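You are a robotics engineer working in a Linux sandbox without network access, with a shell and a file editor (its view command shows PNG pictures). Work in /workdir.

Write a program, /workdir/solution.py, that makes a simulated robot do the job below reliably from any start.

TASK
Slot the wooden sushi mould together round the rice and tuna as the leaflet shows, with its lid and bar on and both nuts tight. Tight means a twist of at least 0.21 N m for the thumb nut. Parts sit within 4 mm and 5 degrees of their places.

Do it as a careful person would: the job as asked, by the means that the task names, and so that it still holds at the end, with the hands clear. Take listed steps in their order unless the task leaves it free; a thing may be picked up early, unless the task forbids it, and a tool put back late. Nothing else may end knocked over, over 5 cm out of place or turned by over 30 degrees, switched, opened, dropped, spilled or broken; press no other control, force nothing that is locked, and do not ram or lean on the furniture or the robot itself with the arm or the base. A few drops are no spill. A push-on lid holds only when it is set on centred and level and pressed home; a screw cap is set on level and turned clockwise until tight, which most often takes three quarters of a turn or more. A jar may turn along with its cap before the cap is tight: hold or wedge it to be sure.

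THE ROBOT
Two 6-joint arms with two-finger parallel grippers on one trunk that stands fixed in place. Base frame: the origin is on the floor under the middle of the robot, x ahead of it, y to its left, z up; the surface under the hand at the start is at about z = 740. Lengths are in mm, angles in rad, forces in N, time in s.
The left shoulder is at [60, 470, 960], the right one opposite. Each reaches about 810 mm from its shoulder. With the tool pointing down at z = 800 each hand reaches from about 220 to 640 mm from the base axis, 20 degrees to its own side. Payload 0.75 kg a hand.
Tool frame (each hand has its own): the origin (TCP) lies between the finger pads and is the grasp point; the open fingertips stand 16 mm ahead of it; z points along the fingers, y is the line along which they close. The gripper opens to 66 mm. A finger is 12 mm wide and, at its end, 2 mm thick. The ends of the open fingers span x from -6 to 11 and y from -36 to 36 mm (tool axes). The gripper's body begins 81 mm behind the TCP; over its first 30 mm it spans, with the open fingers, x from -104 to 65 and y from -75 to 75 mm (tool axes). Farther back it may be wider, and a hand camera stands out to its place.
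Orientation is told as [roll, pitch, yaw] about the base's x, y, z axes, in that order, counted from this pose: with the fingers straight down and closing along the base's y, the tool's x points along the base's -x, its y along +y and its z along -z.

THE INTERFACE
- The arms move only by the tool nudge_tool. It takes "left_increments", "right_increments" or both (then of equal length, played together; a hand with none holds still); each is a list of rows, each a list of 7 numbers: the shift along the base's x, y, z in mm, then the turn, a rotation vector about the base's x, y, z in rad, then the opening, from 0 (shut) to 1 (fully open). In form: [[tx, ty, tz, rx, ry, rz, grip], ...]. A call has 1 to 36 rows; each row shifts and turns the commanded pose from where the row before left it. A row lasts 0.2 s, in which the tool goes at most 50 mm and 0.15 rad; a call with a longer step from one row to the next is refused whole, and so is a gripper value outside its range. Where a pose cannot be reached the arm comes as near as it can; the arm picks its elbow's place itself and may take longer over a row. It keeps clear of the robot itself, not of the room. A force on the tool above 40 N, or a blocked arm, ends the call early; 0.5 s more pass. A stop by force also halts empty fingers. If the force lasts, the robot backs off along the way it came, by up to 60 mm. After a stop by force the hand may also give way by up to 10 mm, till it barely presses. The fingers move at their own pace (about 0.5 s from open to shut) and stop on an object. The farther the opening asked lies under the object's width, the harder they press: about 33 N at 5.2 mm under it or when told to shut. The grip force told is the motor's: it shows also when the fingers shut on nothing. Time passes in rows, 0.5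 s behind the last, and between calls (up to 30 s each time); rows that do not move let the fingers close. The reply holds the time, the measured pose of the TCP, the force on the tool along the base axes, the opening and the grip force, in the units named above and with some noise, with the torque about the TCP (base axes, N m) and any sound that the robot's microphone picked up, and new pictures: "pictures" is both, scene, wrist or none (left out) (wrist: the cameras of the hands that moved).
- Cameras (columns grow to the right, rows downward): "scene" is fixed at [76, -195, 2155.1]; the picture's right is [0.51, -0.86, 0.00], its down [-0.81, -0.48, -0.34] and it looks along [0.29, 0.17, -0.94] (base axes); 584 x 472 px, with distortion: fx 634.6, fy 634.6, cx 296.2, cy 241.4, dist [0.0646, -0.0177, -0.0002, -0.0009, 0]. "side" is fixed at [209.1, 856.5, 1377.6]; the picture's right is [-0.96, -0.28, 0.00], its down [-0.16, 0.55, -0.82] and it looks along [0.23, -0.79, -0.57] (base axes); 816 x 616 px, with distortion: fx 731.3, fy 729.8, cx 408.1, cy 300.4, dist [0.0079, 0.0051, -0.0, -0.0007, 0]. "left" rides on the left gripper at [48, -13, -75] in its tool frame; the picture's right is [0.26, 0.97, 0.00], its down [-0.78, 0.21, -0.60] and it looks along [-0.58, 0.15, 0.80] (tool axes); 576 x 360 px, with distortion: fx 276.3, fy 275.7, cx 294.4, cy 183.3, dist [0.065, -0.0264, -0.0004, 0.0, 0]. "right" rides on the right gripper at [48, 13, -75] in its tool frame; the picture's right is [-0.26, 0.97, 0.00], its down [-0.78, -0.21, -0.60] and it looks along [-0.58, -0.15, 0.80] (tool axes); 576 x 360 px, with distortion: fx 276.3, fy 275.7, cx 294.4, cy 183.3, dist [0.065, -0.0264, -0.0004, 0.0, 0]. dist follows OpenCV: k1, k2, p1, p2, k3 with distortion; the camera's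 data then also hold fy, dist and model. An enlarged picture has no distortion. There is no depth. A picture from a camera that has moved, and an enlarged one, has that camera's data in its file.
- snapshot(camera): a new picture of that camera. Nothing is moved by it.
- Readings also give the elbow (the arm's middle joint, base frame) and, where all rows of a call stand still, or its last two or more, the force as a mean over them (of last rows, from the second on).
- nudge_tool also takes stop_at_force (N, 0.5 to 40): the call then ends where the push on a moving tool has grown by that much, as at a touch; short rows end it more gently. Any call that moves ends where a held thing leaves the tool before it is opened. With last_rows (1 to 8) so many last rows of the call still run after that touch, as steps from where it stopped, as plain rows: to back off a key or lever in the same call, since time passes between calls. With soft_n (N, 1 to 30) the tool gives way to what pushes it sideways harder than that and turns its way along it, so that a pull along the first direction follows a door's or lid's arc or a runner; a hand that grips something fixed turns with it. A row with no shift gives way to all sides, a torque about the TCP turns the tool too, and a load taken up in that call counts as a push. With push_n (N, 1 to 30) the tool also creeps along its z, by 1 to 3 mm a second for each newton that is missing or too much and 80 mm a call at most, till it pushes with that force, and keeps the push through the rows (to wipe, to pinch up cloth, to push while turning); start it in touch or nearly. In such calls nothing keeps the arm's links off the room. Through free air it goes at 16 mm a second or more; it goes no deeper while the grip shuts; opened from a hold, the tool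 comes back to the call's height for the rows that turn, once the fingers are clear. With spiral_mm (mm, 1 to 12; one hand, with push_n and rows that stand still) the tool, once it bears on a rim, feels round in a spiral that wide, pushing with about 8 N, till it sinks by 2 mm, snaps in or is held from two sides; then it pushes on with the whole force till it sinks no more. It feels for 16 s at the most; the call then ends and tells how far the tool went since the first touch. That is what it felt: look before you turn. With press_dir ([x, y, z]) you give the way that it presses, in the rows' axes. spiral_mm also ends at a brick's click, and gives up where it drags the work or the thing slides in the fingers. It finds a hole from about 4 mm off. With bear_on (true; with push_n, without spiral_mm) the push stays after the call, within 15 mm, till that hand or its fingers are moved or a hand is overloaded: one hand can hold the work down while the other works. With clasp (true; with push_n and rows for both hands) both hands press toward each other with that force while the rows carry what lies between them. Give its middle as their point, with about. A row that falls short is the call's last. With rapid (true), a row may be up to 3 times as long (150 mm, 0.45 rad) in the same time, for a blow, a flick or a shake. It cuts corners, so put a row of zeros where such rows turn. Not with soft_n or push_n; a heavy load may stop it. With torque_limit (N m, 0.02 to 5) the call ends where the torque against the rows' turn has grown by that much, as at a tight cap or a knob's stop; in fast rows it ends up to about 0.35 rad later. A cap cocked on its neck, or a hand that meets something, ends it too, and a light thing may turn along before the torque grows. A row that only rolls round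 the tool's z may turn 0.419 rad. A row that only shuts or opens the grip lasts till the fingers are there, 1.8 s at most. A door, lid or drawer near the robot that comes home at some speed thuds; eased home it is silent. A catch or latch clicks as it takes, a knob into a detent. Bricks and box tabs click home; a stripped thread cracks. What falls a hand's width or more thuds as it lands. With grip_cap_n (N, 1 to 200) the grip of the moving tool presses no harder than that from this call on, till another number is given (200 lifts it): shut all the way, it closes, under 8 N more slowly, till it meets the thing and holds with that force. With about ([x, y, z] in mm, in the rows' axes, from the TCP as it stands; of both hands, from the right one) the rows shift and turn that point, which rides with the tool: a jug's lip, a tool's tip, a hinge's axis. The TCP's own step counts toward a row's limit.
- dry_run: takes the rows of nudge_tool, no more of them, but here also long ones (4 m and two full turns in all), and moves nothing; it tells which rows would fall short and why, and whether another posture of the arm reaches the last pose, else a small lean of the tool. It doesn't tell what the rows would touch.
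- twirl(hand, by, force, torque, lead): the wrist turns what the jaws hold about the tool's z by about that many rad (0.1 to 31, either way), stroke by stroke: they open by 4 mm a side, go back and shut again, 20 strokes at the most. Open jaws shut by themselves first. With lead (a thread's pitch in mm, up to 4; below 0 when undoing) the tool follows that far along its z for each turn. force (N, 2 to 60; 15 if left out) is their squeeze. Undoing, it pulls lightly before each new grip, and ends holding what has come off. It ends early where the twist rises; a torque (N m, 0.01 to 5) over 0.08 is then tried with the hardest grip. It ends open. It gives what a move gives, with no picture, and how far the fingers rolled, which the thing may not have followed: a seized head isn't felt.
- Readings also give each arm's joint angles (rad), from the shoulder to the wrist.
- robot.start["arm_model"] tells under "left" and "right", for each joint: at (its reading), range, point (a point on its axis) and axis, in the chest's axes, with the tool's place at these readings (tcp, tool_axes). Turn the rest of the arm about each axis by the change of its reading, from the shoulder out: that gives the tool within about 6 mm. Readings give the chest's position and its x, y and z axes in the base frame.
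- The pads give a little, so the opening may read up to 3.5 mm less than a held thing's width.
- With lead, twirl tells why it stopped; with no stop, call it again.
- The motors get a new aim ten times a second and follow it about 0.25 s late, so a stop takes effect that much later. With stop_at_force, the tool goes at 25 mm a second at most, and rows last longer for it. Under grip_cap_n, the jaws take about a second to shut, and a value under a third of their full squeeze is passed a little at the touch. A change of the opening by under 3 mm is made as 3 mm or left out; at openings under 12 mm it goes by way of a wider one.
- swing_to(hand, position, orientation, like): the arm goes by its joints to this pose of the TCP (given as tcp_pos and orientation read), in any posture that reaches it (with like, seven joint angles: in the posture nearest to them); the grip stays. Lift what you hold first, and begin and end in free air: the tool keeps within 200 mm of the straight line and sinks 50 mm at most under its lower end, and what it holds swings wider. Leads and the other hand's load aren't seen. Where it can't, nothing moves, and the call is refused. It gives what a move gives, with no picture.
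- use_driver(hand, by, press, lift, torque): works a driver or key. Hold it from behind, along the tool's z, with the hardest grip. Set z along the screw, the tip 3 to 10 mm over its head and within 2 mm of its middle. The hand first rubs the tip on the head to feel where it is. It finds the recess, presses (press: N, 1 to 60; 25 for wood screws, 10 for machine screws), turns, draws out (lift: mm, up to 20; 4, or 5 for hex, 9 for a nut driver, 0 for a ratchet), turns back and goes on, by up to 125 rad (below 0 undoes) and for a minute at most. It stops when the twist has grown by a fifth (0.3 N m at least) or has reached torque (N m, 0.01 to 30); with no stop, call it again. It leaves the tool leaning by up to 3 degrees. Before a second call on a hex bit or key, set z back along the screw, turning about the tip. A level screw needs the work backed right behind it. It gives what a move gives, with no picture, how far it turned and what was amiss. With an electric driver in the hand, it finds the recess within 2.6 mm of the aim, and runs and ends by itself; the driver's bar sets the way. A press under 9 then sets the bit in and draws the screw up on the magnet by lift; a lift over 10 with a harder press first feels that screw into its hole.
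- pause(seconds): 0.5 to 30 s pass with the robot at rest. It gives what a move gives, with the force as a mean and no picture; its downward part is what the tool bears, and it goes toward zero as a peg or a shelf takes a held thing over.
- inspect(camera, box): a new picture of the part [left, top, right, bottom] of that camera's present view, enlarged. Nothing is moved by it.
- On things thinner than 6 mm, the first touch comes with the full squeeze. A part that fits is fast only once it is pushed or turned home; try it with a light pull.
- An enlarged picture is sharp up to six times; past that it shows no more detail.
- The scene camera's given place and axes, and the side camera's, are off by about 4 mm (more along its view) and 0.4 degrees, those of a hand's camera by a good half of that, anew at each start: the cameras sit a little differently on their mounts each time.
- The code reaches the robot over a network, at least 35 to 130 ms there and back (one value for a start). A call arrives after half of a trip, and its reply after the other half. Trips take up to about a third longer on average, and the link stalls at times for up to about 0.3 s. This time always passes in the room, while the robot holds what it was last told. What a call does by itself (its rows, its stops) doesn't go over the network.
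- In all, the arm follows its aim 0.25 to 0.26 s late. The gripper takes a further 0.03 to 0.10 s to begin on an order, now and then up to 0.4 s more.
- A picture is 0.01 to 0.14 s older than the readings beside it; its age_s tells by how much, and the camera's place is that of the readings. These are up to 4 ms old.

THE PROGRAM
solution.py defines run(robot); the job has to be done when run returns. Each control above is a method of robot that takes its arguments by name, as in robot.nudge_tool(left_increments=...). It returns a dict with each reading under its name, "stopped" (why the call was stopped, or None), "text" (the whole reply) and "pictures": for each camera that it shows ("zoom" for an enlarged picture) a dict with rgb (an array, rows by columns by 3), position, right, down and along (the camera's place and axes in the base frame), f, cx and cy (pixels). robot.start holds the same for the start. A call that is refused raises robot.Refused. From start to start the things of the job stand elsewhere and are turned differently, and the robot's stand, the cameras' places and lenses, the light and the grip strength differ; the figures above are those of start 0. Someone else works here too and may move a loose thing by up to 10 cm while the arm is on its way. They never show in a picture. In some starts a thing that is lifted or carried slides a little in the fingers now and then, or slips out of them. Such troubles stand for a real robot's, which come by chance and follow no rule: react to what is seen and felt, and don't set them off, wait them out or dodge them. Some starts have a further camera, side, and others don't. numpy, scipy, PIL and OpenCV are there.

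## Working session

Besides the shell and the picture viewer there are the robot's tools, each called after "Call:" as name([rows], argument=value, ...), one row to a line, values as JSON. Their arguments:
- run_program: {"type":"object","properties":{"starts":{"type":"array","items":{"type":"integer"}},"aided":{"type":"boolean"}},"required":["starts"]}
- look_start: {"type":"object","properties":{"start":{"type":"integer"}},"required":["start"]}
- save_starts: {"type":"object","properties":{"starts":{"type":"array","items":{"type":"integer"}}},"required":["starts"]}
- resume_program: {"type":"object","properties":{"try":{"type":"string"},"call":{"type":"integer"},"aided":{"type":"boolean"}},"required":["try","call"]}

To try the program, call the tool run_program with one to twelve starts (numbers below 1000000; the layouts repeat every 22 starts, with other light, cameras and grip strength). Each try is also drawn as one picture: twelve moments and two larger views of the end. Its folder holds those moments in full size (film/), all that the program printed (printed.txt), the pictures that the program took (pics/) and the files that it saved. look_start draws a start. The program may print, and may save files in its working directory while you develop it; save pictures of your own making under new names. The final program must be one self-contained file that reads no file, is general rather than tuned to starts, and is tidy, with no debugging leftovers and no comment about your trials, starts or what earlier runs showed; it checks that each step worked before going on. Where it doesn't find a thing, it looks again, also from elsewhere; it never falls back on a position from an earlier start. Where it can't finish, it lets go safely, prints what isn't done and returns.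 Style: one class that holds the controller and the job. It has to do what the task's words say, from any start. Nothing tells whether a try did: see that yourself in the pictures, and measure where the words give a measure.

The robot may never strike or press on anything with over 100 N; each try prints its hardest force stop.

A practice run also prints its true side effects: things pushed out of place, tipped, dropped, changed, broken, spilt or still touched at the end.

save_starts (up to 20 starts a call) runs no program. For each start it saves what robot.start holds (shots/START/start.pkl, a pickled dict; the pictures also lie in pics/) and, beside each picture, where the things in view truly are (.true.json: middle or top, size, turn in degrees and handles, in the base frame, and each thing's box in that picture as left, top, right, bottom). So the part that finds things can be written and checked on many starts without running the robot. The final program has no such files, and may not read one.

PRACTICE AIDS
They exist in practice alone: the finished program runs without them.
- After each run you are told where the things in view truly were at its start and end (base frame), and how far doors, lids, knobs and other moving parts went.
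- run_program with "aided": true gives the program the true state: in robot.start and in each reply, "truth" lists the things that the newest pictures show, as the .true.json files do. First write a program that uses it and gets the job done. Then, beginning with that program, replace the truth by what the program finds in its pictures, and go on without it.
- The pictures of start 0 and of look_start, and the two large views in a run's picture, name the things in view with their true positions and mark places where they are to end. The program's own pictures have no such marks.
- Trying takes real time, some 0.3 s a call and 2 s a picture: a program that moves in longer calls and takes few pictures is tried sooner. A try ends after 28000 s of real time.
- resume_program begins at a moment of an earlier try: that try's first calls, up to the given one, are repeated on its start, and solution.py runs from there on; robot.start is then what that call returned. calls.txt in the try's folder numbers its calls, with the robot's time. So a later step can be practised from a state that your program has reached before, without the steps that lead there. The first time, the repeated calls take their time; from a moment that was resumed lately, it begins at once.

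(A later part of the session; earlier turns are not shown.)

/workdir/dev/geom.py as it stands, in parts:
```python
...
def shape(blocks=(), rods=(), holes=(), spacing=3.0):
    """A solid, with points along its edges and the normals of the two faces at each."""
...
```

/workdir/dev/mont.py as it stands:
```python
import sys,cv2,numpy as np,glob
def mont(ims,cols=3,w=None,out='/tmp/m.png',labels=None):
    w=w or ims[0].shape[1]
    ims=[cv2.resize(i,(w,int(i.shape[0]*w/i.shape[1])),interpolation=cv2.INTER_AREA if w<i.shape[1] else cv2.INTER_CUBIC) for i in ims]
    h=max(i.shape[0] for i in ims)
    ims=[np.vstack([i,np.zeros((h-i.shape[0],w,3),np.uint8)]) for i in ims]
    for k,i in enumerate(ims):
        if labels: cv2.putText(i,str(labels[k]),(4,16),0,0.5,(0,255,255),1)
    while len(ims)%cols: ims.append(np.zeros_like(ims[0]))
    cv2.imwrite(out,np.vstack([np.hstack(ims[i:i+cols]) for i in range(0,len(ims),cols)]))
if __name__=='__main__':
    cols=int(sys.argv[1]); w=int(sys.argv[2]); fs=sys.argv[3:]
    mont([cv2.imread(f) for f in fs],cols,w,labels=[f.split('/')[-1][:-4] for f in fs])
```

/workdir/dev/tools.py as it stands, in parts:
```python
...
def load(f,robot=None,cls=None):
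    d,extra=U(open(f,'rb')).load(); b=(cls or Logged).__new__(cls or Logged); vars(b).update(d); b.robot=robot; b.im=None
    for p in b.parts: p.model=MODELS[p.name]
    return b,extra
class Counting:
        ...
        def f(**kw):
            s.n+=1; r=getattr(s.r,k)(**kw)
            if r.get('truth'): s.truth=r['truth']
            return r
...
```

Call:
run_program(starts=[0,3,4,5,7,8,10,11], aided=true)

```text
start 0: the program ran to its end; ended at 412 s after 254 calls; force stops 45, the hardest at 66 N; side effects: press board is still touched; press tuna0 is still touched; picture: runs/017_start0/film.png
truly, at the start (base frame, mm): mould base middle [374.0, 71.0, 815.0], turned 156.0 degrees; rice bar middle [353.0, 347.0, 760.0], turned 48.0 degrees; tuna slice middle [500.0, 376.0, 754.0], turned -93.0 degrees; tuna slice middle [494.0, 268.0, 754.0], turned -93.0 degrees; long wall middle [369.0, -232.0, 774.0], turned -93.0 degrees; long wall middle [424.0, -235.0, 774.0], turned -93.0 degrees; end wall middle [486.0, -193.0, 774.0], turned -93.0 degrees; end wall middle [541.0, -195.0, 774.0], turned -93.0 degrees; mould lid middle [634.0, 404.0, 765.0], turned -41.0 degrees; clamp bar middle [558.0, 39.0, 756.0], turned -93.0 degrees; thumb nut middle [604.0, -266.0, 757.0], turned -157.0 degrees; thumb nut middle [588.0, -348.0, 757.0], turned -64.0 degrees; black cutting board middle [498.0, 42.0, 748.0], turned -93.0 degrees
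truly, at the end (base frame, mm): mould base middle [271.0, -5.0, 806.0], turned 90.0 degrees; rice bar middle [271.0, 6.0, 780.0], turned 91.0 degrees; tuna slice middle [394.0, 111.0, 762.0], turned 88.0 degrees; tuna slice middle [319.0, 117.0, 771.0], turned 176.0 degrees; long wall middle [369.0, -232.0, 774.0], turned -93.0 degrees; long wall middle [424.0, -235.0, 774.0], turned -93.0 degrees; end wall middle [486.0, -193.0, 774.0], turned -93.0 degrees; end wall middle [541.0, -196.0, 774.0], turned -93.0 degrees; mould lid middle [634.0, 404.0, 765.0], turned -41.0 degrees; clamp bar middle [558.0, 39.0, 756.0], turned -93.0 degrees; thumb nut middle [604.0, -266.0, 757.0], turned -157.0 degrees; thumb nut middle [588.0, -348.0, 757.0], turned -64.0 degrees; black cutting board middle [498.0, 42.0, 748.0], turned -93.0 degrees; sushi mould leaflet middle [780.0, 70.0, 873.0], turned -90.0 degrees
its way')
main.Setback: the left arm was stopped on its way

start 3: the program ran to its end; ended at 789 s after 498 calls; force stops 0; side effects: none; picture: runs/017_start3/film.png
truly, at the start (base frame, mm): mould base middle [349.0, 108.0, 814.0], turned -139.0 degrees; rice bar middle [344.0, 448.0, 759.0], turned 60.0 degrees; tuna slice middle [423.0, 313.0, 754.0], turned 99.0 degrees; tuna slice middle [492.0, 346.0, 754.0], turned -90.0 degrees; long wall middle [392.0, -160.0, 774.0], turned -90.0 degrees; long wall middle [447.0, -160.0, 774.0], turned -90.0 degrees; end wall middle [507.0, -115.0, 774.0], turned -90.0 degrees; end wall middle [562.0, -115.0, 774.0], turned -90.0 degrees; mould lid middle [590.0, 466.0, 765.0], turned -108.0 degrees; clamp bar middle [567.0, 120.0, 756.0], turned -90.0 degrees; thumb nut middle [535.0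, -216.0, 757.0], turned 58.0 degrees; thumb nut middle [640.0, -315.0, 748.0], turned 12.0 degrees; black cutting board middle [507.0, 120.0, 748.0], turned -90.0 degrees
truly, at the end (base frame, mm): mould base middle [277.0, -29.0, 806.0], turned -90.0 degrees; rice bar middle [277.0, -25.0, 780.0], turned 91.0 degrees; tuna slice middle [276.0, 12.0, 797.0], turned 91.0 degrees; tuna slice middle [277.0, -65.0, 797.0], turned 91.0 degrees; long wall middle [246.0, -31.0, 793.0], turned 90.0 degrees; long wall middle [306.0, -31.0, 790.0], turned 91.0 degrees; end wall middle [277.0, -117.0, 788.0], turned -179.0 degrees; end wall middle [279.0, 54.0, 836.0], turned -179.0 degrees; mould lid middle [590.0, 466.0, 765.0], turned -107.0 degrees; clamp bar middle [567.0, 120.0, 756.0], turned -90.0 degrees; thumb nut middle [535.0, -216.0, 757.0], turned 58.0 degrees; thumb nut middle [640.0, -315.0, 748.0], turned 12.0 degrees; black cutting board middle [507.0, 120.0, 748.0], turned -90.0 degrees; sushi mould leaflet middle [770.0, 76.0, 873.0], turned -90.0 degrees
ts way')
main.Setback: the right arm was stopped on its way

start 4: the program ran to its end; ended at 872 s after 579 calls; force stops 54, the hardest at 44 N; side effects: press end0 is still touched; press long0 is still touched; picture: runs/017_start4/film.png
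truly, at the start (base frame, mm): mould base middle [350.0, 119.0, 815.0], turned -137.0 degrees; rice bar middle [368.0, 423.0, 761.0], turned 48.0 degrees; tuna slice middle [494.0, 447.0, 754.0], turned -92.0 degrees; tuna slice middle [543.0, 345.0, 754.0], turned -131.0 degrees; long wall middle [371.0, -163.0, 774.0], turned -92.0 degrees; long wall middle [426.0, -165.0, 774.0], turned -92.0 degrees; end wall middle [487.0, -122.0, 774.0], turned -92.0 degrees; end wall middle [542.0, -124.0, 774.0], turned -92.0 degrees; mould lid middle [626.0, 440.0, 765.0], turned -14.0 degrees; clamp bar middle [620.0, -73.0, 756.0], turned -84.0 degrees; thumb nut middle [613.0, -289.0, 757.0], turned -6.0 degrees; thumb nut middle [501.0, -216.0, 757.0], turned -129.0 degrees; black cutting board middle [496.0, 113.0, 748.0], turned -92.0 degrees
truly, at the end (base frame, mm): mould base middle [262.0, -15.0, 806.0], turned -93.0 degrees; rice bar middle [263.0, -13.0, 780.0], turned 86.0 degrees; tuna slice middle [262.0, -51.0, 797.0], turned 86.0 degrees; tuna slice middle [269.0, 25.0, 797.0], turned 85.0 degrees; long wall middle [484.0, -191.0, 774.0], turned 83.0 degrees; long wall middle [333.0, -25.0, 763.0], turned 87.0 degrees; end wall middle [506.0, -266.0, 800.0], turned 177.0 degrees; end wall middle [542.0, -124.0, 774.0], turned -92.0 degrees; mould lid middle [626.0, 441.0, 765.0], turned -14.0 degrees; clamp bar middle [620.0, -73.0, 756.0], turned -84.0 degrees; thumb nut middle [613.0, -288.0, 757.0], turned -6.0 degrees; thumb nut middle [507.0, -216.0, 757.0], turned -130.0 degrees; black cutting board middle [496.0, 113.0, 748.0], turned -92.0 degrees; sushi mould leaflet middle [781.0, 110.0, 873.0], turned -90.0 degrees
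 does not go in')
main.Setback: the end wall does not go in

start 5: the program ran to its end; ended at 1513 s after 933 calls; force stops 0; side effects: none; picture: runs/017_start5/film.png
truly, at the start (base frame, mm): mould base middle [398.0, 27.0, 815.0], turned -93.0 degrees; rice bar middle [348.0, 354.0, 761.0], turned 137.0 degrees; tuna slice middle [488.0, 412.0, 754.0], turned -24.0 degrees; tuna slice middle [486.0, 235.0, 754.0], turned 29.0 degrees; long wall middle [372.0, -257.0, 774.0], turned -91.0 degrees; long wall middle [427.0, -258.0, 774.0], turned -91.0 degrees; end wall middle [488.0, -214.0, 774.0], turned -91.0 degrees; end wall middle [543.0, -215.0, 774.0], turned -91.0 degrees; mould lid middle [643.0, 298.0, 765.0], turned -21.0 degrees; clamp bar middle [552.0, 20.0, 756.0], turned -91.0 degrees; thumb nut middle [588.0, -249.0, 757.0], turned 87.0 degrees; thumb nut middle [511.0, -318.0, 757.0], turned 163.0 degrees; black cutting board middle [492.0, 21.0, 748.0], turned -91.0 degrees
truly, at the end (base frame, mm): mould base middle [262.0, -20.0, 806.0], turned -91.0 degrees; rice bar middle [264.0, -19.0, 780.0], turned -91.0 degrees; tuna slice middle [263.0, -59.0, 797.0], turned 88.0 degrees; tuna slice middle [265.0, 17.0, 797.0], turned 89.0 degrees; long wall middle [231.0, -20.0, 786.0], turned 89.0 degrees; long wall middle [294.0, -22.0, 786.0], turned 89.0 degrees; end wall middle [260.0, -107.0, 786.0], turned 178.0 degrees; end wall middle [418.0, -95.0, 774.0], turned 180.0 degrees; mould lid middle [642.0, 298.0, 765.0], turned -21.0 degrees; clamp bar middle [552.0, 20.0, 756.0], turned -91.0 degrees; thumb nut middle [588.0, -249.0, 757.0], turned 87.0 degrees; thumb nut middle [511.0, -318.0, 757.0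], turned 163.0 degrees
ies
    raise RuntimeError('gave up')
RuntimeError: gave up

start 7: the program ran to its end; ended at 487 s after 254 calls; force stops 0; side effects: none; picture: runs/017_start7/film.png
truly, at the start (base frame, mm): mould base middle [452.0, 20.0, 815.0], turned -90.0 degrees; rice bar middle [362.0, 347.0, 761.0], turned -50.0 degrees; tuna slice middle [499.0, 392.0, 754.0], turned 162.0 degrees; tuna slice middle [460.0, 220.0, 754.0], turned 1.0 degrees; long wall middle [392.0, -260.0, 774.0], turned -90.0 degrees; long wall middle [447.0, -260.0, 774.0], turned -90.0 degrees; end wall middle [507.0, -215.0, 774.0], turned -90.0 degrees; end wall middle [562.0, -215.0, 774.0], turned -90.0 degrees; mould lid middle [608.0, 273.0, 765.0], turned -112.0 degrees; clamp bar middle [567.0, 20.0, 756.0], turned -90.0 degrees; thumb nut middle [578.0, -313.0, 757.0], turned -77.0 degrees; thumb nut middle [585.0, -423.0, 748.0], turned 110.0 degrees; black cutting board middle [507.0, 20.0, 748.0], turned -90.0 degrees
truly, at the end (base frame, mm): mould base middle [277.0, -23.0, 806.0], turned -90.0 degrees; rice bar middle [276.0, -22.0, 780.0], turned -90.0 degrees; tuna slice middle [276.0, -62.0, 797.0], turned -91.0 degrees; tuna slice middle [275.0, 15.0, 797.0], turned 89.0 degrees; long wall middle [347.0, -180.0, 788.0], turned -40.0 degrees; long wall middle [451.0, -260.0, 774.0], turned -90.0 degrees; end wall middle [507.0, -215.0, 774.0], turned -90.0 degrees; end wall middle [562.0, -215.0, 774.0], turned -90.0 degrees; mould lid middle [608.0, 273.0, 765.0], turned -112.0 degrees; clamp bar middle [567.0, 20.0, 756.0], turned -90.0 degrees; thumb nut middle [578.0, -313.0, 757.0], turned -77.0 degrees; thumb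 nut middle [585.0, -423.0, 748.0], turned 110.0 degrees
ies
    raise RuntimeError('gave up')
RuntimeError: gave up

start 8: the program ran to its end; ended at 820 s after 492 calls; force stops 2, the hardest at 40 N; side effects: press end0 is still touched; press long0 is still touched; picture: runs/017_start8/film.png
truly, at the start (base frame, mm): mould base middle [419.0, 37.0, 815.0], turned 105.0 degrees; rice bar middle [432.0, 462.0, 752.0], turned 169.0 degrees; tuna slice middle [570.0, 251.0, 754.0], turned 7.0 degrees; tuna slice middle [473.0, 293.0, 754.0], turned 86.0 degrees; long wall middle [392.0, -260.0, 774.0], turned -90.0 degrees; long wall middle [447.0, -260.0, 774.0], turned -90.0 degrees; end wall middle [507.0, -215.0, 774.0], turned -90.0 degrees; end wall middle [562.0, -215.0, 774.0], turned -90.0 degrees; mould lid middle [579.0, 374.0, 765.0], turned 89.0 degrees; clamp bar middle [567.0, 20.0, 756.0], turned -90.0 degrees; thumb nut middle [627.0, -291.0, 757.0], turned -18.0 degrees; thumb nut middle [519.0, -418.0, 748.0], turned -67.0 degrees; black cutting board middle [507.0, 20.0, 748.0], turned -90.0 degrees
truly, at the end (base frame, mm): mould base middle [277.0, -30.0, 806.0], turned 90.0 degrees; rice bar middle [278.0, -29.0, 780.0], turned 89.0 degrees; tuna slice middle [278.0, -69.0, 797.0], turned -90.0 degrees; tuna slice middle [280.0, 7.0, 797.0], turned 90.0 degrees; long wall middle [541.0, -256.0, 778.0], turned 62.0 degrees; long wall middle [308.0, -30.0, 787.0], turned 90.0 degrees; end wall middle [543.0, -336.0, 792.0], turned 158.0 degrees; end wall middle [605.0, -219.0, 759.0], turned -100.0 degrees; mould lid middle [579.0, 374.0, 765.0], turned 89.0 degrees; clamp bar middle [567.0, 20.0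, 756.0], turned -90.0 degrees; thumb nut middle [627.0, -291.0, 757.0], turned -18.0 degrees; thumb nut middle [519.0, -418.0, 748.0], turned -67.0 degrees; black cutting board middle [507.0, 20.0, 748.0], turned -90.0 degrees; sushi mould leaflet middle [781.0, 47.0, 873.0], turned -89.0 degrees
 does not go in')
main.Setback: the end wall does not go in

start 10: the program ran to its end; ended at 529 s after 281 calls; force stops 0; side effects: press tuna0 is still touched; press base is still touched; picture: runs/017_start10/film.png
truly, at the start (base frame, mm): mould base middle [359.0, 142.0, 815.0], turned -4.0 degrees; rice bar middle [478.0, 531.0, 759.0], turned -44.0 degrees; tuna slice middle [665.0, 392.0, 754.0], turned -55.0 degrees; tuna slice middle [346.0, 296.0, 753.0], turned -38.0 degrees; long wall middle [384.0, -164.0, 774.0], turned -91.0 degrees; long wall middle [439.0, -165.0, 774.0], turned -91.0 degrees; end wall middle [500.0, -122.0, 774.0], turned -91.0 degrees; end wall middle [555.0, -123.0, 774.0], turned -91.0 degrees; mould lid middle [585.0, 392.0, 765.0], turned -91.0 degrees; clamp bar middle [565.0, 112.0, 756.0], turned -91.0 degrees; thumb nut middle [605.0, -146.0, 757.0], turned 27.0 degrees; thumb nut middle [625.0, -199.0, 757.0], turned -157.0 degrees; black cutting board middle [505.0, 113.0, 748.0], turned -91.0 degrees; sushi mould leaflet middle [780.0, 120.0, 873.0], turned -90.0 degrees
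truly, at the end (base frame, mm): mould base middle [276.0, -23.0, 806.0], turned 92.0 degrees; rice bar middle [276.0, -23.0, 780.0], turned -88.0 degrees; tuna slice middle [278.0, -65.0, 809.0], turned -91.0 degrees; tuna slice middle [274.0, 13.0, 797.0], turned 93.0 degrees; long wall middle [385.0, -165.0, 774.0], turned -91.0 degrees; long wall middle [440.0, -166.0, 774.0], turned -91.0 degrees; end wall middle [501.0, -122.0, 774.0], turned -91.0 degrees; end wall middle [556.0, -123.0, 774.0], turned -91.0 degrees; mould lid middle [585.0, 391.0, 765.0], turned -91.0 degrees; clamp bar middle [565.0, 112.0, 756.0], turned -91.0 degrees; thumb nut middle [605.0, -146.0, 757.0], turned 27.0 degrees; thumb nut middle [625.0, -200.0, 757.0], turned -157.0 degrees; black cutting board middle [505.0, 113.0, 748.0], turned -91.0 degrees
 down')
main.Setback: there is no room to put the tuna down

start 11: the program ran to its end; ended at 658 s after 398 calls; force stops 0; side effects: none; picture: runs/017_start11/film.png
truly, at the start (base frame, mm): mould base middle [361.0, 35.0, 815.0], turned 5.0 degrees; rice bar middle [367.0, 385.0, 761.0], turned 46.0 degrees; tuna slice middle [500.0, 435.0, 754.0], turned -173.0 degrees; tuna slice middle [503.0, 331.0, 754.0], turned 75.0 degrees; long wall middle [392.0, -210.0, 774.0], turned -90.0 degrees; long wall middle [447.0, -210.0, 774.0], turned -90.0 degrees; end wall middle [507.0, -165.0, 774.0], turned -90.0 degrees; end wall middle [562.0, -165.0, 774.0], turned -90.0 degrees; mould lid middle [640.0, 321.0, 765.0], turned -90.0 degrees; clamp bar middle [567.0, 70.0, 756.0], turned -90.0 degrees; thumb nut middle [582.0, -323.0, 757.0], turned -104.0 degrees; thumb nut middle [520.0,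 -358.0, 748.0], turned -39.0 degrees; black cutting board middle [507.0, 70.0, 748.0], turned -90.0 degrees
truly, at the end (base frame, mm): mould base middle [283.0, -28.0, 806.0], turned 90.0 degrees; rice bar middle [289.0, -14.0, 780.0], turned -89.0 degrees; tuna slice middle [336.0, -75.0, 794.0], turned 51.0 degrees; tuna slice middle [295.0, 19.0, 797.0], turned 92.0 degrees; long wall middle [378.0, -26.0, 837.0], turned 92.0 degrees; long wall middle [374.0, -24.0, 777.0], turned 91.0 degrees; end wall middle [381.0, -111.0, 804.0], turned -90.0 degrees; end wall middle [418.0, 62.0, 804.0], turned -90.0 degrees; mould lid middle [640.0, 321.0, 765.0], turned -90.0 degrees; clamp bar middle [567.0, 70.0, 756.0], turned -90.0 degrees; thumb nut middle [582.0, -323.0, 757.0], turned -104.0 degrees; thumb nut middle [520.0, -358.0, 748.0], turned -39.0 degrees; black cutting board middle [507.0, 70.0, 748.0], turned -90.0 degrees; sushi mould leaflet middle [780.0, 70.0, 873.0], turned -90.0 degrees
ts way')
main.Setback: the right arm was stopped on its way
```

```bash
cd /workdir; for s in 0 3 4 5 7 8 10 11; do echo == $s; grep -E 'MARK|SETBACK|MOVED|STOP|SHIFTED|SOUND' runs/017_start$s/log.txt | sed -e 's/ call [0-9]*//' -e 's/  */ /g' | cut -c1-110 | awk '{k=$2 $3} k!=p||$2!="STOP"{print} {p=k}' | head -32 | tr '\n' ';'; echo; done
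```

```text
== 0
[45] MARK calibrated;[139] MARK slid;[187] MARK seat0;[209] SHIFTED left tuna [-0.4 0.2 -1.5 -0.1 -3.3 -0.2];[235] MARK seat1;[262] SHIFTED left tuna [ 1.7 0.3 -3.3 -0. -0.1 -0. ];[276] SHIFTED right tuna [ 1.2 0. -1.5 -1. -7.6 -0.4];[284] SHIFTED right tuna [ 0.7 0.4 0. -0.1 -7.5 -1.3];[307] STOP time: 307.4 / left_tcp_pos: [276.7, -40.7, 823.3] / left_orientation: [0.108, 0.482, 1.712] / left_;[307] SHIFTED left tuna [-2.1 -0.4 -0.3 -0.1 -0.2 0.6];[311] STOP time: 310.6 / left_tcp_pos: [277.5, -43.7, 830.1] / left_orientation: [0.138, 0.525, 1.724] / left_;[319] SHIFTED left tuna [ 0.3 0.1 -1.5 0. -0.8 -0.1];[325] SHIFTED left tuna [ 0.4 0.1 -2. 0. -0.6 0.1];[337] STOP time: 337.0 / left_tcp_pos: [275.7, -40.1, 829.3] / left_orientation: [0.085, 0.513, 1.674] / left_;[339] SHIFTED left tuna [-1.6 0.1 -1.4 0. -0.1 0.3];[341] STOP time: 341.0 / left_tcp_pos: [272.3, -38.4, 819.0] / left_orientation: [0.103, 0.45, 1.662] / left_c;[346] SHIFTED left tuna [-1.1 0. -1.3 -0. 0.1 0.1];[348] STOP time: 348.0 / left_tcp_pos: [269.9, -38.9, 819.3] / left_orientation: [0.11, 0.454, 1.654] / left_c;[353] SHIFTED left tuna [ 0.2 0.2 -1.6 0. -0.6 -0.1];[355] STOP time: 354.7 / left_tcp_pos: [267.4, -38.9, 819.6] / left_orientation: [0.092, 0.457, 1.625] / left_;[357] SHIFTED left tuna [-1.4 0.1 -1. 0. 0.6 0.1];[359] STOP time: 359.1 / left_tcp_pos: [270.0, -39.1, 819.2] / left_orientation: [0.105, 0.455, 1.653] / left_;[365] SHIFTED left tuna [-0.8 0.1 -1.4 0. 0.7 0.2];[367] STOP time: 366.9 / left_tcp_pos: [269.3, -39.2, 819.2] / left_orientation: [0.115, 0.454, 1.655] / left_;[373] SHIFTED left tuna [-1. 0.1 -1.2 0. -0.1 0. ];[375] STOP time: 375.2 / left_tcp_pos: [269.6, -39.1, 818.1] / left_orientation: [0.115, 0.447, 1.66] / left_c;[380] SHIFTED left tuna [-0.8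 0. -1.1 -0. -0.3 0.2];[381] STOP time: 381.1 / left_tcp_pos: [267.5, -39.9, 818.9] / left_orientation: [0.098, 0.459, 1.637] / left_;[383] SHIFTED left tuna [-1.1 0.2 -1.8 0. 0.3 0.2];[385] STOP time: 385.3 / left_tcp_pos: [266.4, -39.8, 817.9] / left_orientation: [0.117, 0.45, 1.646] / left_c;[391] SHIFTED left tuna [-1. 0.2 -1.4 0. 0.1 0. ];[394] STOP time: 393.5 / left_tcp_pos: [266.3, -40.2, 817.1] / left_orientation: [0.115, 0.449, 1.644] / left_;
== 3
[45] MARK calibrated;[139] MARK slid;[190] MARK seat0;[241] MARK seat1;[282] SHIFTED left tuna [-0.5 0.4 -2.4 0.1 -1.7 -0.1];[286] SHIFTED left tuna [-1.1 0.1 -1.6 -0.1 -0.7 -0.3];[293] MARK seat2;[381] SHIFTED right long wall [-2.3 0.6 1.2 0.5 2.2 -0. ];[437] MARK seat3;[509] MARK seat4;[572] SHIFTED right end wall [-0.9 -0.1 -0.2 -0.2 2.6 0.2];[606] SHIFTED right end wall [-16.3 -0.1 12.1 -0. 10.8 -0.6];[606] SHIFTED left end wall [14.1 1. 2. 0.7 -3.8 0. ];[625] SHIFTED right end wall [-0.7 -0.9 -0.5 -0.5 1.5 0.6];[640] SHIFTED right end wall [ 0. -0.2 -0.4 -0.2 0.7 0.2];[655] SHIFTED right end wall [-0.3 -0.2 -0.6 -0.2 1. 0.2];[671] MARK seat5;[714] SHIFTED right end wall [-0.6 2.8 -1.4 2.2 -1. -1. ];[721] SHIFTED right end wall [-0. -1.5 0.7 -1.3 0.4 0.6];[768] SHIFTED right end wall [ 0.8 -0.6 0.8 -0.6 -0.2 0.2];[784] SETBACK the end wall does not go in;[789] STOP time: 788.6 / left_tcp_pos: [411.7, 176.2, 991.7] / left_orientation: [0.028, -0.55, -2.279] / left; except Setback as e: b.log('SETBACK',e); recover(b);
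== 4
[44] MARK calibrated;[133] MARK slid;[196] MARK seat0;[226] SHIFTED left tuna [ 1.1 0.4 -1.3 0.1 -2.6 0. ];[260] MARK seat1;[284] SHIFTED left tuna [ 2.3 0.5 -2.9 0. -0.5 -0.2];[298] SHIFTED left tuna [ 0.1 0.1 -1.3 0. -4.3 0.1];[306] SHIFTED left tuna [-0.4 0.1 -1.3 0.1 -1.4 -0. ];[309] SHIFTED left tuna [-1. 0.1 -1.4 -0. -0. -0. ];[316] MARK seat2;[388] MARK seat3;[472] MARK seat4;[530] SHIFTED right end wall [-1.9 -0.1 0.9 0. 1.8 0.3];[552] SHIFTED left end wall [-2. 0.6 17.3 0.4 6.7 -0.7];[602] SHIFTED left end wall [ 5.2 0.1 18.2 -0.4 -10. 0.1];[673] SHIFTED right end wall [ 2.1 -0.5 0.1 -0.3 -2.5 1.2];[676] SETBACK the end wall does not go in;[695] STOP time: 695.4 / left_tcp_pos: [397.9, 197.5, 993.7] / left_orientation: [-0.066, -0.588, -2.264] / le;[699] SHIFTED left end wall [ 8.4 0. -1.1 0.2 -9.8 0.4];[705] STOP time: 705.4 / left_tcp_pos: [397.9, 197.5, 993.7] / left_orientation: [-0.066, -0.588, -2.264] / le;[730] SHIFTED right end wall [ 0.8 -0.1 1.5 -0.4 0.7 -1.5];[732] STOP time: 732.1 / left_tcp_pos: [397.9, 197.6, 993.7] / left_orientation: [-0.066, -0.588, -2.264] / le;[755] SHIFTED right end wall [-0.5 0. 1.9 -0.5 0.4 -1. ];[758] STOP time: 758.1 / left_tcp_pos: [397.9, 197.6, 993.7] / left_orientation: [-0.066, -0.588, -2.264] / le;[797] SHIFTED right end wall [-0.4 -0.1 1.7 -0.5 1.2 -0.6];[800] STOP time: 800.2 / left_tcp_pos: [397.9, 197.6, 993.7] / left_orientation: [-0.066, -0.588, -2.264] / le;[811] SHIFTED right end wall [ 0.2 -0.1 2.2 -0.6 2.3 -1.2];[814] STOP time: 814.4 / left_tcp_pos: [397.9, 197.6, 993.7] / left_orientation: [-0.066, -0.588, -2.264] / le; except Setback as e: b.log('SETBACK',e); recover(b);
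== 5
[45] MARK calibrated;[136] MARK slid;[196] MARK seat0;[224] SHIFTED left tuna [ 2.7 0.3 -3.3 0.2 -0.3 -0.3];[235] SHIFTED left tuna [-0.2 0.1 -1.5 0.1 -0.8 0.2];[239] SHIFTED left tuna [-1. 0.1 -0.8 0.1 -1.7 0.1];[241] SHIFTED left tuna [-0.6 0.3 0.8 0.2 -1.5 0.2];[246] MARK seat1;[269] SHIFTED left tuna [ 1.5 0.3 -3.1 0.1 -0.2 -0.3];[281] SHIFTED left tuna [ 0.8 0.1 -1.8 -0. 0.2 -0.3];[292] MARK seat2;[336] SHIFTED right long wall [-0.6 0.3 -2.2 0.1 0.6 -0.1];[345] STOP time: 344.8 / left_tcp_pos: [399.3, 184.3, 997.9] / left_orientation: [-0.042, -0.608, -2.168] / le;[358] SETBACK the long wall is not in the fingers;[403] SETBACK the long wall is not in the fingers;[421] MOVED long wall [228.9 -20.6 831.4] [231.0, -20.0, 787.0] 89.0 1;[489] MARK seat3;[551] MARK seat4;[626] MARK seat5;[724] SHIFTED right end wall [ 2. -0.1 -2.1 -0.3 -0.3 0.3];[740] SHIFTED right end wall [-3.1 0.6 1.4 0.4 4.3 0.1];[757] SHIFTED right end wall [-0.1 0.4 3.6 0.3 1.6 0.3];[768] SHIFTED right end wall [-0.5 -0.3 0.8 -0.4 2.1 0.4];[775] SHIFTED right end wall [ 2.7 -0.4 -7.1 -0.4 -2.5 0.7];[788] SHIFTED right end wall [ 1.9 -0. 2.5 -0. 0.3 0.2];[792] SETBACK the end wall does not go in;[800] SHIFTED right end wall [ 0.9 0.3 -1.9 -0. 0. -0.2];[912] SHIFTED right end wall [0.5 0.2 2.3 0.2 1.1 0.1];[922] SHIFTED right end wall [-0.7 -0.3 0.2 -0.3 2.4 0.4];[938] SHIFTED right end wall [0.1 0.2 2.9 0.2 2. 0.1];[962] SHIFTED right end wall [ 0.5 -0.2 1. -0.2 1.1 0.2];[981] SHIFTED right end wall [-0.8 -0.1 0.3 -0.2 2.6 0.2];
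== 7
[48] MARK calibrated;[145] MARK slid;[180] SHIFTED left rice [ 0.4 0. -3.7 -0. -0.1 0. ];[199] MARK seat0;[223] SHIFTED left tuna [ 2.5 0.2 -2.9 0. -0.7 0.1];[230] SHIFTED left tuna [-0.7 0.2 -3.1 0.1 -0.4 -0. ];[245] SHIFTED left tuna [-1.3 -0. -0.9 -0.1 -2.1 0. ];[253] MARK seat1;[286] SHIFTED left tuna [-0.5 -0.3 -2.6 -0.1 0.4 -0.3];[300] SHIFTED left tuna [-0.3 0.1 -1. 0.1 4.8 0. ];[308] SHIFTED left tuna [ 0.7 -0.3 -1.1 -0.2 4.3 0. ];[312] SHIFTED left tuna [ 1.4 -0.2 -1.1 -0.1 0.9 0.1];[320] MARK seat2;[360] STOP time: 359.5 / left_tcp_pos: [411.4, 190.3, 993.4] / left_orientation: [-0.152, -0.588, -2.189] / le;[360] SOUND thud;[360] SETBACK the right arm was stopped on its way;[379] MOVED long wall [ 351.4 -153. 928.3] [347.0, -180.0, 788.0] -40.0 19;[399] SETBACK the long wall is not where it was;[434] SETBACK the long wall is not where it was;[467] SETBACK the long wall is not where it was;
== 8
[46] MARK calibrated;[140] MARK slid;[174] SHIFTED left rice [ 0. 0. -4. 0.1 -0.3 0. ];[190] MARK seat0;[223] SHIFTED left tuna [ 0.3 0.1 -3.9 -0. -0.3 0.1];[241] SHIFTED left tuna [ 0.1 0.4 -1.9 0.2 -1. -0.1];[250] MARK seat1;[294] SHIFTED left tuna [-0.5 -0.3 -2. -0.1 1. -0.2];[302] SHIFTED left tuna [ 0.6 -0.3 -1.6 -0. 0.9 0. ];[310] SHIFTED left tuna [ 1.6 0.4 0.1 0.2 -0.3 1.1];[310] MARK seat2;[404] MARK seat3;[444] STOP time: 443.9 / left_tcp_pos: [413.3, 180.9, 999.3] / left_orientation: [-0.092, -0.6, -2.197] / left;[444] SOUND thud;[444] SETBACK the right arm was stopped on its way;[464] MOVED long wall [313. -27.2 853.6] [307.0, -43.0, 790.0] 90.0 2;[516] MARK seat4;[597] SHIFTED left end wall [-3.1 0.1 16.2 -0.2 9.3 -0.6];[612] SHIFTED right end wall [-0. -0.7 1.1 -0.4 0.4 0.9];[620] SHIFTED right end wall [ 1.1 -0.7 -3.6 -0.6 -1. 0.5];[647] SHIFTED right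 end wall [-0.2 -0.2 1.3 -0.3 0.5 0.6];[655] SHIFTED left end wall [ 6.5 0.2 8.4 0. -11.2 -0.2];[682] SHIFTED right end wall [ 0.3 -1. 0.4 -0.9 -0.1 0.9];[705] SHIFTED right end wall [ 5.4 0.2 -1.2 0.5 -8.5 0.2];[752] SHIFTED left end wall [ 4.3 0.6 -1.5 0.8 -7.6 0. ];[755] SETBACK the end wall does not go in;[777] STOP time: 777.2 / left_tcp_pos: [415.1, 183.3, 972.6] / left_orientation: [-0.169, -0.555, -2.147] / le; except Setback as e: b.log('SETBACK',e); recover(b);
== 10
[45] MARK calibrated;[138] MARK slid;[189] MARK seat0;[201] SETBACK the tuna is not where it was;[219] MOVED tuna [346.4 297.1 752.4] [304.0, 363.0, 745.0] -56.0 0;[254] SHIFTED left tuna [ 1.8 0. -2.4 -0.1 -0.1 0.1];[269] SHIFTED left tuna [-0.2 0.1 -1.6 0.2 -0.9 0.2];[273] SHIFTED left tuna [-0.2 0.1 -1.4 0.2 -1.2 0.1];[287] MARK seat1;[315] SHIFTED left tuna [ 3.9 0.2 -0.3 0. -1. -0.5];[327] SHIFTED left tuna [-0.8 -0.1 -7. -0.2 1.1 0.1];[327] SHIFTED right tuna [-3.1 -0.6 3.5 1. 8.4 -1.3];[338] SHIFTED left tuna [ 2.1 0.2 -0.3 -0.3 8.4 -0.1];[347] SHIFTED left tuna [ 3.4 0. 0.7 -0.2 -1.2 0.2];[349] STOP time: 348.7 / left_tcp_pos: [293.4, -52.5, 843.4] / left_orientation: [0.025, -1.131, -1.524] / lef;[360] SHIFTED left tuna [ 2.7 0.2 0.6 -0.1 -1.1 0.1];[364] STOP time: 364.5 / left_tcp_pos: [289.6, -52.9, 839.0] / left_orientation: [0.04, -1.106, -1.55] / left_;[381] SHIFTED left tuna [ 3.4 0.2 0.9 -0.2 -1. 0.1];[385] STOP time: 385.0 / left_tcp_pos: [287.0, -54.1, 839.5] / left_orientation: [0.023, -1.117, -1.541] / lef;[397] SHIFTED left tuna [ 2.9 0.2 0.7 -0.2 -1.1 0.1];[401] STOP time: 400.6 / left_tcp_pos: [280.5, -54.1, 836.3] / left_orientation: [0.0, -1.102, -1.543] / left_;[410] SHIFTED left tuna [ 3.1 0.2 0.3 -0.2 -0.9 0. ];[425] SHIFTED left tuna [ 3.3 0.1 0.4 -0.3 -1.8 0.1];[446] SHIFTED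 left tuna [ 2.5 -0. 0.5 -0.3 -1.5 0.1];[463] SHIFTED left tuna [ 2.3 -0. -0.1 -0.2 -1.3 0.1];[482] SHIFTED left tuna [ 3. -0.1 0.4 -0.3 -1.4 0.1];[498] SHIFTED left tuna [ 2.8 -0.1 0.4 -0.3 -1.6 0.1];[510] SHIFTED left tuna [ 2.5 -0.1 0.4 -0.3 -1.6 0.1];[514] SHIFTED left tuna [ 2.4 -0.1 0.4 -0.3 -1.8 0.1];[528] SHIFTED left tuna [ 2.5 -0.1 0.2 -0.4 -1.4 0.1];[529] SETBACK the tuna does not go in; except Setback as e: b.log('SETBACK',e); recover(b);
== 11
[45] MARK calibrated;[139] MARK slid;[191] MARK seat0;[241] SHIFTED left tuna [ 0.3 0.3 -1.4 0.2 -1.5 -0.1];[252] MARK seat1;[298] SHIFTED left tuna [-0. 0.6 -0.7 0.4 -4.5 -0.1];[305] SHIFTED left tuna [-0.2 0.1 -2. -0. -0.6 -0. ];[309] SHIFTED left tuna [-0.9 0.1 -1. 0.1 -0.3 0.2];[317] MARK seat2;[373] SHIFTED right long wall [ 0.1 1.2 0.5 1. -0.1 -0.1];[392] MARK seat3;[451] MARK seat4;[540] MARK seat5;[594] SHIFTED right end wall [ 4.1 2. -1.3 1.5 -2.7 -0.7];[600] SHIFTED right end wall [ 1. -1.1 0.4 -1. -0.4 0.5];[613] SHIFTED right end wall [ 2. 1.4 -0.7 1.2 -2.3 -0.3];[620] SHIFTED right end wall [ 1.2 -1.8 1.1 -1.5 -0.2 0.5];[633] SHIFTED right end wall [ 2.1 1.4 -0.7 1.1 -2.4 -0.1];[639] SHIFTED right end wall [-0.8 -1.8 1.2 -1.4 1. 1.1];[652] SHIFTED right end wall [ 2.7 1.3 -0.6 1. -2.4 -0.4];[655] SETBACK the end wall does not go in;[658] STOP time: 658.2 / left_tcp_pos: [414.7, 179.9, 994.9] / left_orientation: [-0.021, -0.569, -2.299] / le; except Setback as e: b.log('SETBACK',e); recover(b);
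```

```bash
cd /workdir; cat > dev/seg.sh <<'EOF'
#!/bin/bash
# seg.sh RUN t0 t1 [grep -v pattern]
awk -v a=$2 -v b=$3 '{t=substr($1,2)+0} t>=a&&t<=b' /workdir/runs/$1/log.txt | grep -Ev "${4:-zzzz}" | sed -E -e 's/  +/ /g' -e 's/pic ([0-9]+) ([a-z]+) .*\| (.*)\| (.*)\| ERR/p\1 \2 \3\4 ERR/' -e 's/STOP time.*stopped/STOP/' | cut -c1-${5:-130}
EOF
chmod +x dev/seg.sh; dev/seg.sh 017_start5 196 246 travel
```

```text
[196] p36 right ric76/66 ric76/66  ERR[0.8 0.6 0.3] yaw 0.0 tilt 0.3/0
[196] p37 left ric89/86 ric84/86  ERR[0.6 0.7 0.3] yaw 0.1 tilt 0.3/0
[196] RELEASED rice True [-2.8 -1.4 0.3 -0.2 0.3 -0. ]
[196] MARK seat0 call 110
[196] PLAN tuna left cost 0.0 direct [ 3.8 0. 18.2] pitch 0.0 roll 0
[202] p38 left tun85/58 tun85/58  ERR[1. 0.6 0.8] yaw 0.1 tilt 0.6/0
[208] p39 left tun75/83 tun70/83  ERR[1. 0.6 0.7] yaw 0.1 tilt 0.6/0
[211] p40 left tun78/108 tun75/108  ERR[1. 0.6 0.7] yaw 0.1 tilt 0.6/0
[211] close_in [-2. -1.2 -0.3]
[214] p41 left tun71/102 tun71/102  ERR[1. 0.6 0.7] yaw 0.0 tilt 0.6/0
[214] close_in [-0.9 1.3 -1.7]
[218] p42 left tun73/104 tun71/104  ERR[1. 0.6 0.7] yaw 0.0 tilt 0.6/0
[218] close_in [-0.3 -0.6 1.1]
[224] SHIFTED left tuna [ 2.7 0.3 -3.3 0.2 -0.3 -0.3]
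[224] p43 left tun50/85 tun70/85  ERR[ 3. 2.5 -2.7] yaw -0.3 tilt 1.0/1
[224] hold 44.2 [ -1.3 -0.3 -21.4 0.2 0.2 -0.3]
[224] pic 44 left tun71/91 lid74/142 bar79/62 boa87/25 |
[231] p45 left tun70/92 tun71/92  ERR[ 0. 1.5 -2.3] yaw -0.7 tilt 1.0/1
[231] p46 right tun66/38 tun65/38  ERR[-0.2 1.1 -0.1] yaw -0.8 tilt 0.1/1
[231] hold 44.2 [ -1.6 -0.5 -19.3 -0.5 -0.4 -0.4]
[235] SHIFTED left tuna [-0.2 0.1 -1.5 0.1 -0.8 0.2]
[235] p47 left tun49/91 tun70/91  ERR[-0.2 1. -1.9] yaw 0.0 tilt 1.0/0
[235] p48 right tun68/37 tun64/37  ERR[-0.2 2.2 -0.3] yaw -0.1 tilt 1.0/0
[235] hold 44.2 [ -1.7 -0.7 -19.1 -0.8 -1. -0.3]
[235] align 0 [0.4 4.8 0.6] [0.9 4.4 0.9]
[239] SHIFTED left tuna [-1. 0.1 -0.8 0.1 -1.7 0.1]
[239] p49 left tun51/91 tun67/91  ERR[-0. 0.4 -1.5] yaw -0.6 tilt 1.6/1
[239] p50 right tun70/37 tun69/37  ERR[ 0.1 1.3 -0.2] yaw -0.4 tilt 0.5/1
[239] hold 44.2 [ -2.1 -0.8 -18.6 -1.2 -0.5 0. ]
[239] align 1 [0.2 0.9 0.2] [0.9 0.9 0.8]
[241] lower -1 lag -2.6 [0.9 0.6 2.7] [1.8, -3.7, 5.9]
[241] SHIFTED left tuna [-0.6 0.3 0.8 0.2 -1.5 0.2]
[241] p51 left tun54/91 tun72/91  ERR[-0.6 0.7 -1. ] yaw 0.2 tilt 1.4/0
[241] p52 right tun69/37 tun72/37  ERR[-0.4 1.1 -0.4] yaw 0.4 tilt 1.0/0
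[241] hold 44.5 [ -2.4 -1.1 -17.2 -1.9 -1.2 0.4]
[241] down True [0.3 1.3 1.7]
[246] p53 right tun73/62 tun75/62  ERR[-0.8 1.3 -1. ] yaw 0.3 tilt 0.5/0
[246] p54 left tun85/83 tun79/83  ERR[-0.2 0.5 -0.5] yaw 0.2 tilt 0.7/0
[246] RELEASED tuna True [-0.5 0.8 0. -0.6 0.4 0.1]
[246] MARK seat1 call 145
[246] PLAN tuna left cost 0.3 direct [15.1 0. 17.8] pitch 0.15 roll 0
```

```bash
cd /workdir; cat > /tmp/v.py <<'EOF'
import sys; sys.path.insert(0,'/workdir/dev')
from tools import *
# v.py RUN cols width n1 n2 ... [c:l,t,r,b fractions]
run=sys.argv[1]; ims=[];L=[]; crop=None
for a in sys.argv[4:]:
    if a.startswith('c:'): crop=[float(x) for x in a[2:].split(',')]; continue
    if a.startswith('r'): b,e=load(f'/workdir/runs/{run}/look/{int(a[1:]):03d}.pkl'); im=cv2.resize(e[1]['rgb'][:,:,::-1],None,fx=1.5,fy=1.5,interpolation=cv2.INTER_CUBIC)
    elif a.startswith('s'):
        import glob; f=min(glob.glob(f'/workdir/runs/{run}/side/*.jpg'),key=lambda f:abs(int(f[-8:-4])-int(a[1:]))); im=cv2.imread(f)
    else:
        import glob; im=cv2.imread(glob.glob(f'/workdir/runs/{run}/fit/{int(a):03d}_*')[0])
    if crop: h,w=im.shape[:2]; im=im[int(crop[1]*h):int(crop[3]*h),int(crop[0]*w):int(crop[2]*w)]
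    ims.append(im); L.append(a)
mont(ims,int(sys.argv[2]),int(sys.argv[3]),labels=L)
EOF
cp /tmp/v.py dev/v.py; python dev/v.py 017_start5 2 700 c:0.25,0.2,0.85,0.9 r42 42 r43 43
```

```text
(no output)
```

View /tmp/m.png

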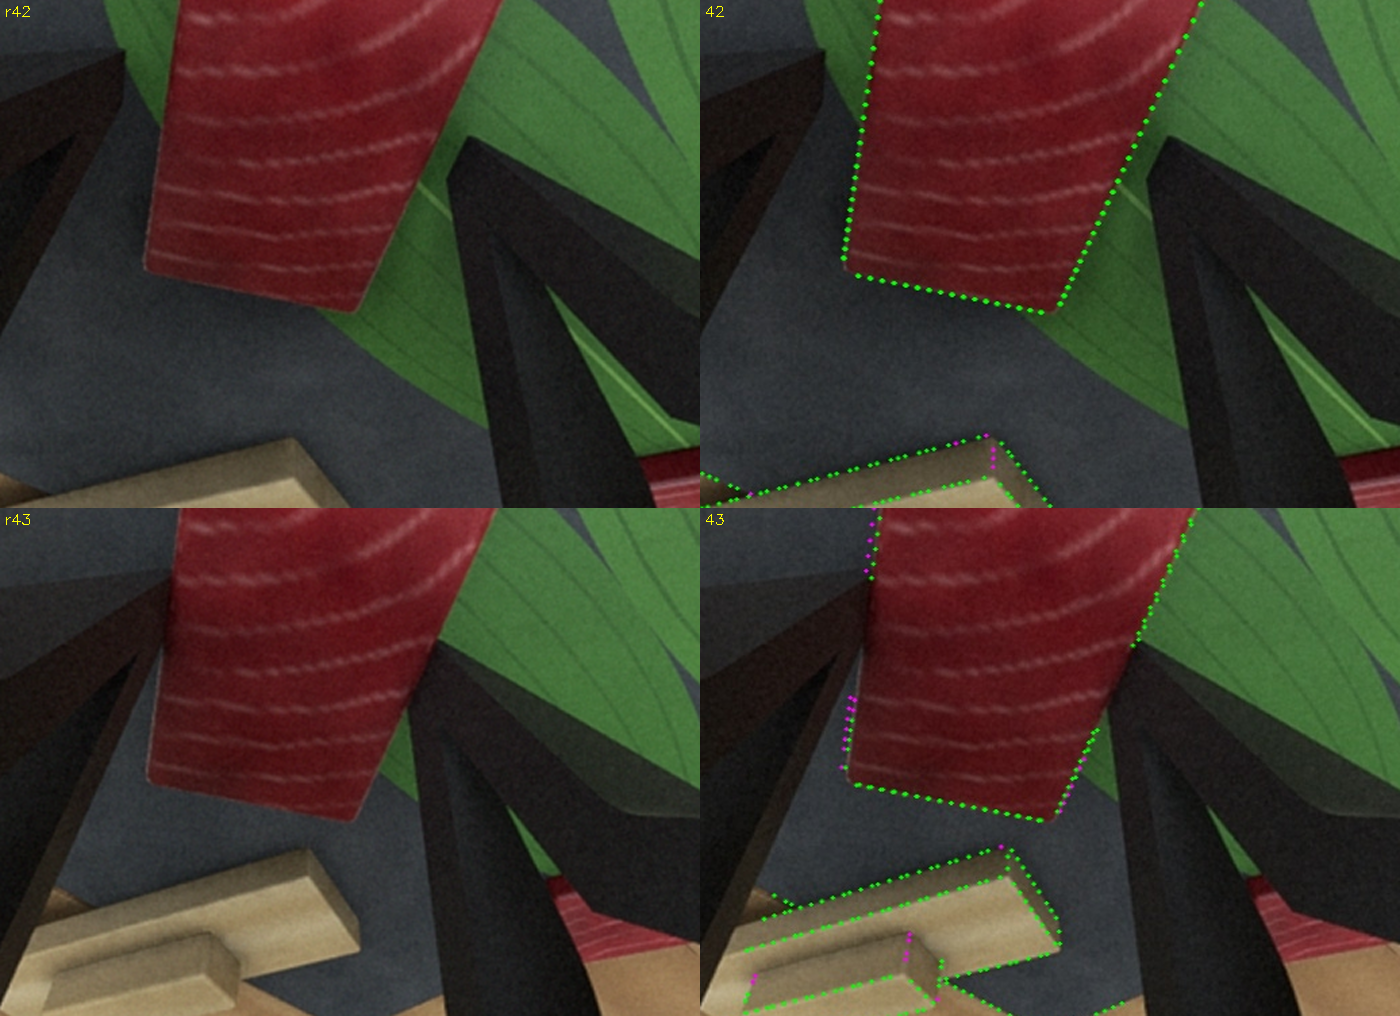

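```bash
cd /workdir; dev/seg.sh 017_start7 320 361 'pic|close_in' 200; grep STOP runs/017_start7/log.txt | head -1 | cut -c1-420; echo; dev/seg.sh 017_start8 404 445 'pic|close_in' ; echo;  dev/seg.sh 017_start5 292 404 'pic|close_in|travel'; grep -n -i 'slip\|left the\|stop' runs/017_start7/calls.txt | head; sed -n '215,222p' runs/017_start7/calls.txt | cut -c1-200
```

```text
[320] RELEASED tuna True [-1.1 -0.2 0.2 0.5 0.1 -0.8]
[320] MARK seat2 call 189
[320] PLAN long wall right cost 0.0 direct [ 3.8 0. 60.2] pitch 0.0 roll 0
[320] travel left [413.4 186.1 985.3] room 26 rise 0
[331] travel right [ 391.7 -263.7 899. ] room 26 rise 0
[342] travel right [ 391.7 -263.7 859. ] room 26 rise 0
[354] hold 11.1 [ -4.6 -0. -59. -0. -0.4 -0. ]
[354] travel right [232.8 -17.5 875.8] room 26 rise 90
[360] STOP time: 359.5 / left_tcp_pos: [411.4, 190.3, 993.4] / left_orientation: [-0.152, -0.588, -2.189] / left_contact_force: [5.8, -2.6, 1.8] / left_moment: [0.12, 0.12, -0.09] / left_finger_gap: 6
[360] SOUND thud
[360] SETBACK the right arm was stopped on its way
[360] STOP time: 359.5 / left_tcp_pos: [411.4, 190.3, 993.4] / left_orientation: [-0.152, -0.588, -2.189] / left_contact_force: [5.8, -2.6, 1.8] / left_moment: [0.12, 0.12, -0.09] / left_finger_gap: 65.5 / left_gripper_force: 0.1 / left_joint angles: [0.442, 0.471, 0.0, 1.243, 0.545, 1.696, -1.798] / left_elbow: [230.9, 389.0, 1199.9] / right_tcp_pos: [363.5, -163.3, 960.5] / right_orientation: [-0.07, -0.023, -0.259

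[404] RELEASED long wall True [-0.1 0.8 -0.6 0. -0. -0.3]
[404] MARK seat3 call 229
[404] PLAN long wall right cost 0.0 direct [ 3.8 0. 60.2] pitch 0.0 roll 0
[406] travel right [ 447. -264.2 898.9] room 26 rise 0
[417] travel right [ 446.9 -264.2 859. ] room 26 rise 0
[434] hold 11.0 [ -4.5 -0. -60. 0. -0.1 0. ]
[434] travel right [318.7 -25.2 877. ] room 26 rise 90
[444] STOP time: 443.9 / left_tcp_pos: [413.3, 180.9, 999.3] / left_orientation: [-0.092, -0.6, -2.197] / left_contact_force: [0.3
[444] SOUND thud
[444] SETBACK the right arm was stopped on its way

[292] RELEASED tuna True [ 1.7 0.3 -0.3 -0.3 -1.2 0.1]
[292] MARK seat2 call 176
[292] PLAN long wall right cost 0.0 direct [ 3.8 0. 60.2] pitch 0.0 roll 0
[326] hold 10.9 [ -4.3 -0.1 -58.8 -0. -0.3 0. ]
[336] SHIFTED right long wall [-0.6 0.3 -2.2 0.1 0.6 -0.1]
[336] hold 10.9 [ -1.8 -0.1 -61.9 -0.1 -0.7 -0.2]
[341] hold 10.9 [ -2.3 -0. -61.9 0.2 -0.5 -0.2]
[341] align 0 [1.1 1.9 1.6] [0.6 2.3 1.7]
[345] STOP time: 344.8 / left_tcp_pos: [399.3, 184.3, 997.9] / left_orientation: [-0.042, -0.608, -2.168] / left_contact_force: [-
[358] SETBACK the long wall is not in the fingers
[377] PLAN long wall right cost 0.0 direct [ 3.8 0. 60.2] pitch 0.0 roll 0
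[403] SETBACK the long wall is not in the fingers
215 385.7 s nudge_tool
216 386.7 s nudge_tool
217 393.0 s nudge_tool
218 393.2 s inspect
219 394.5 s nudge_tool
220 396.2 s nudge_tool
221 399.2 s nudge_tool
222 399.4 s inspect
```

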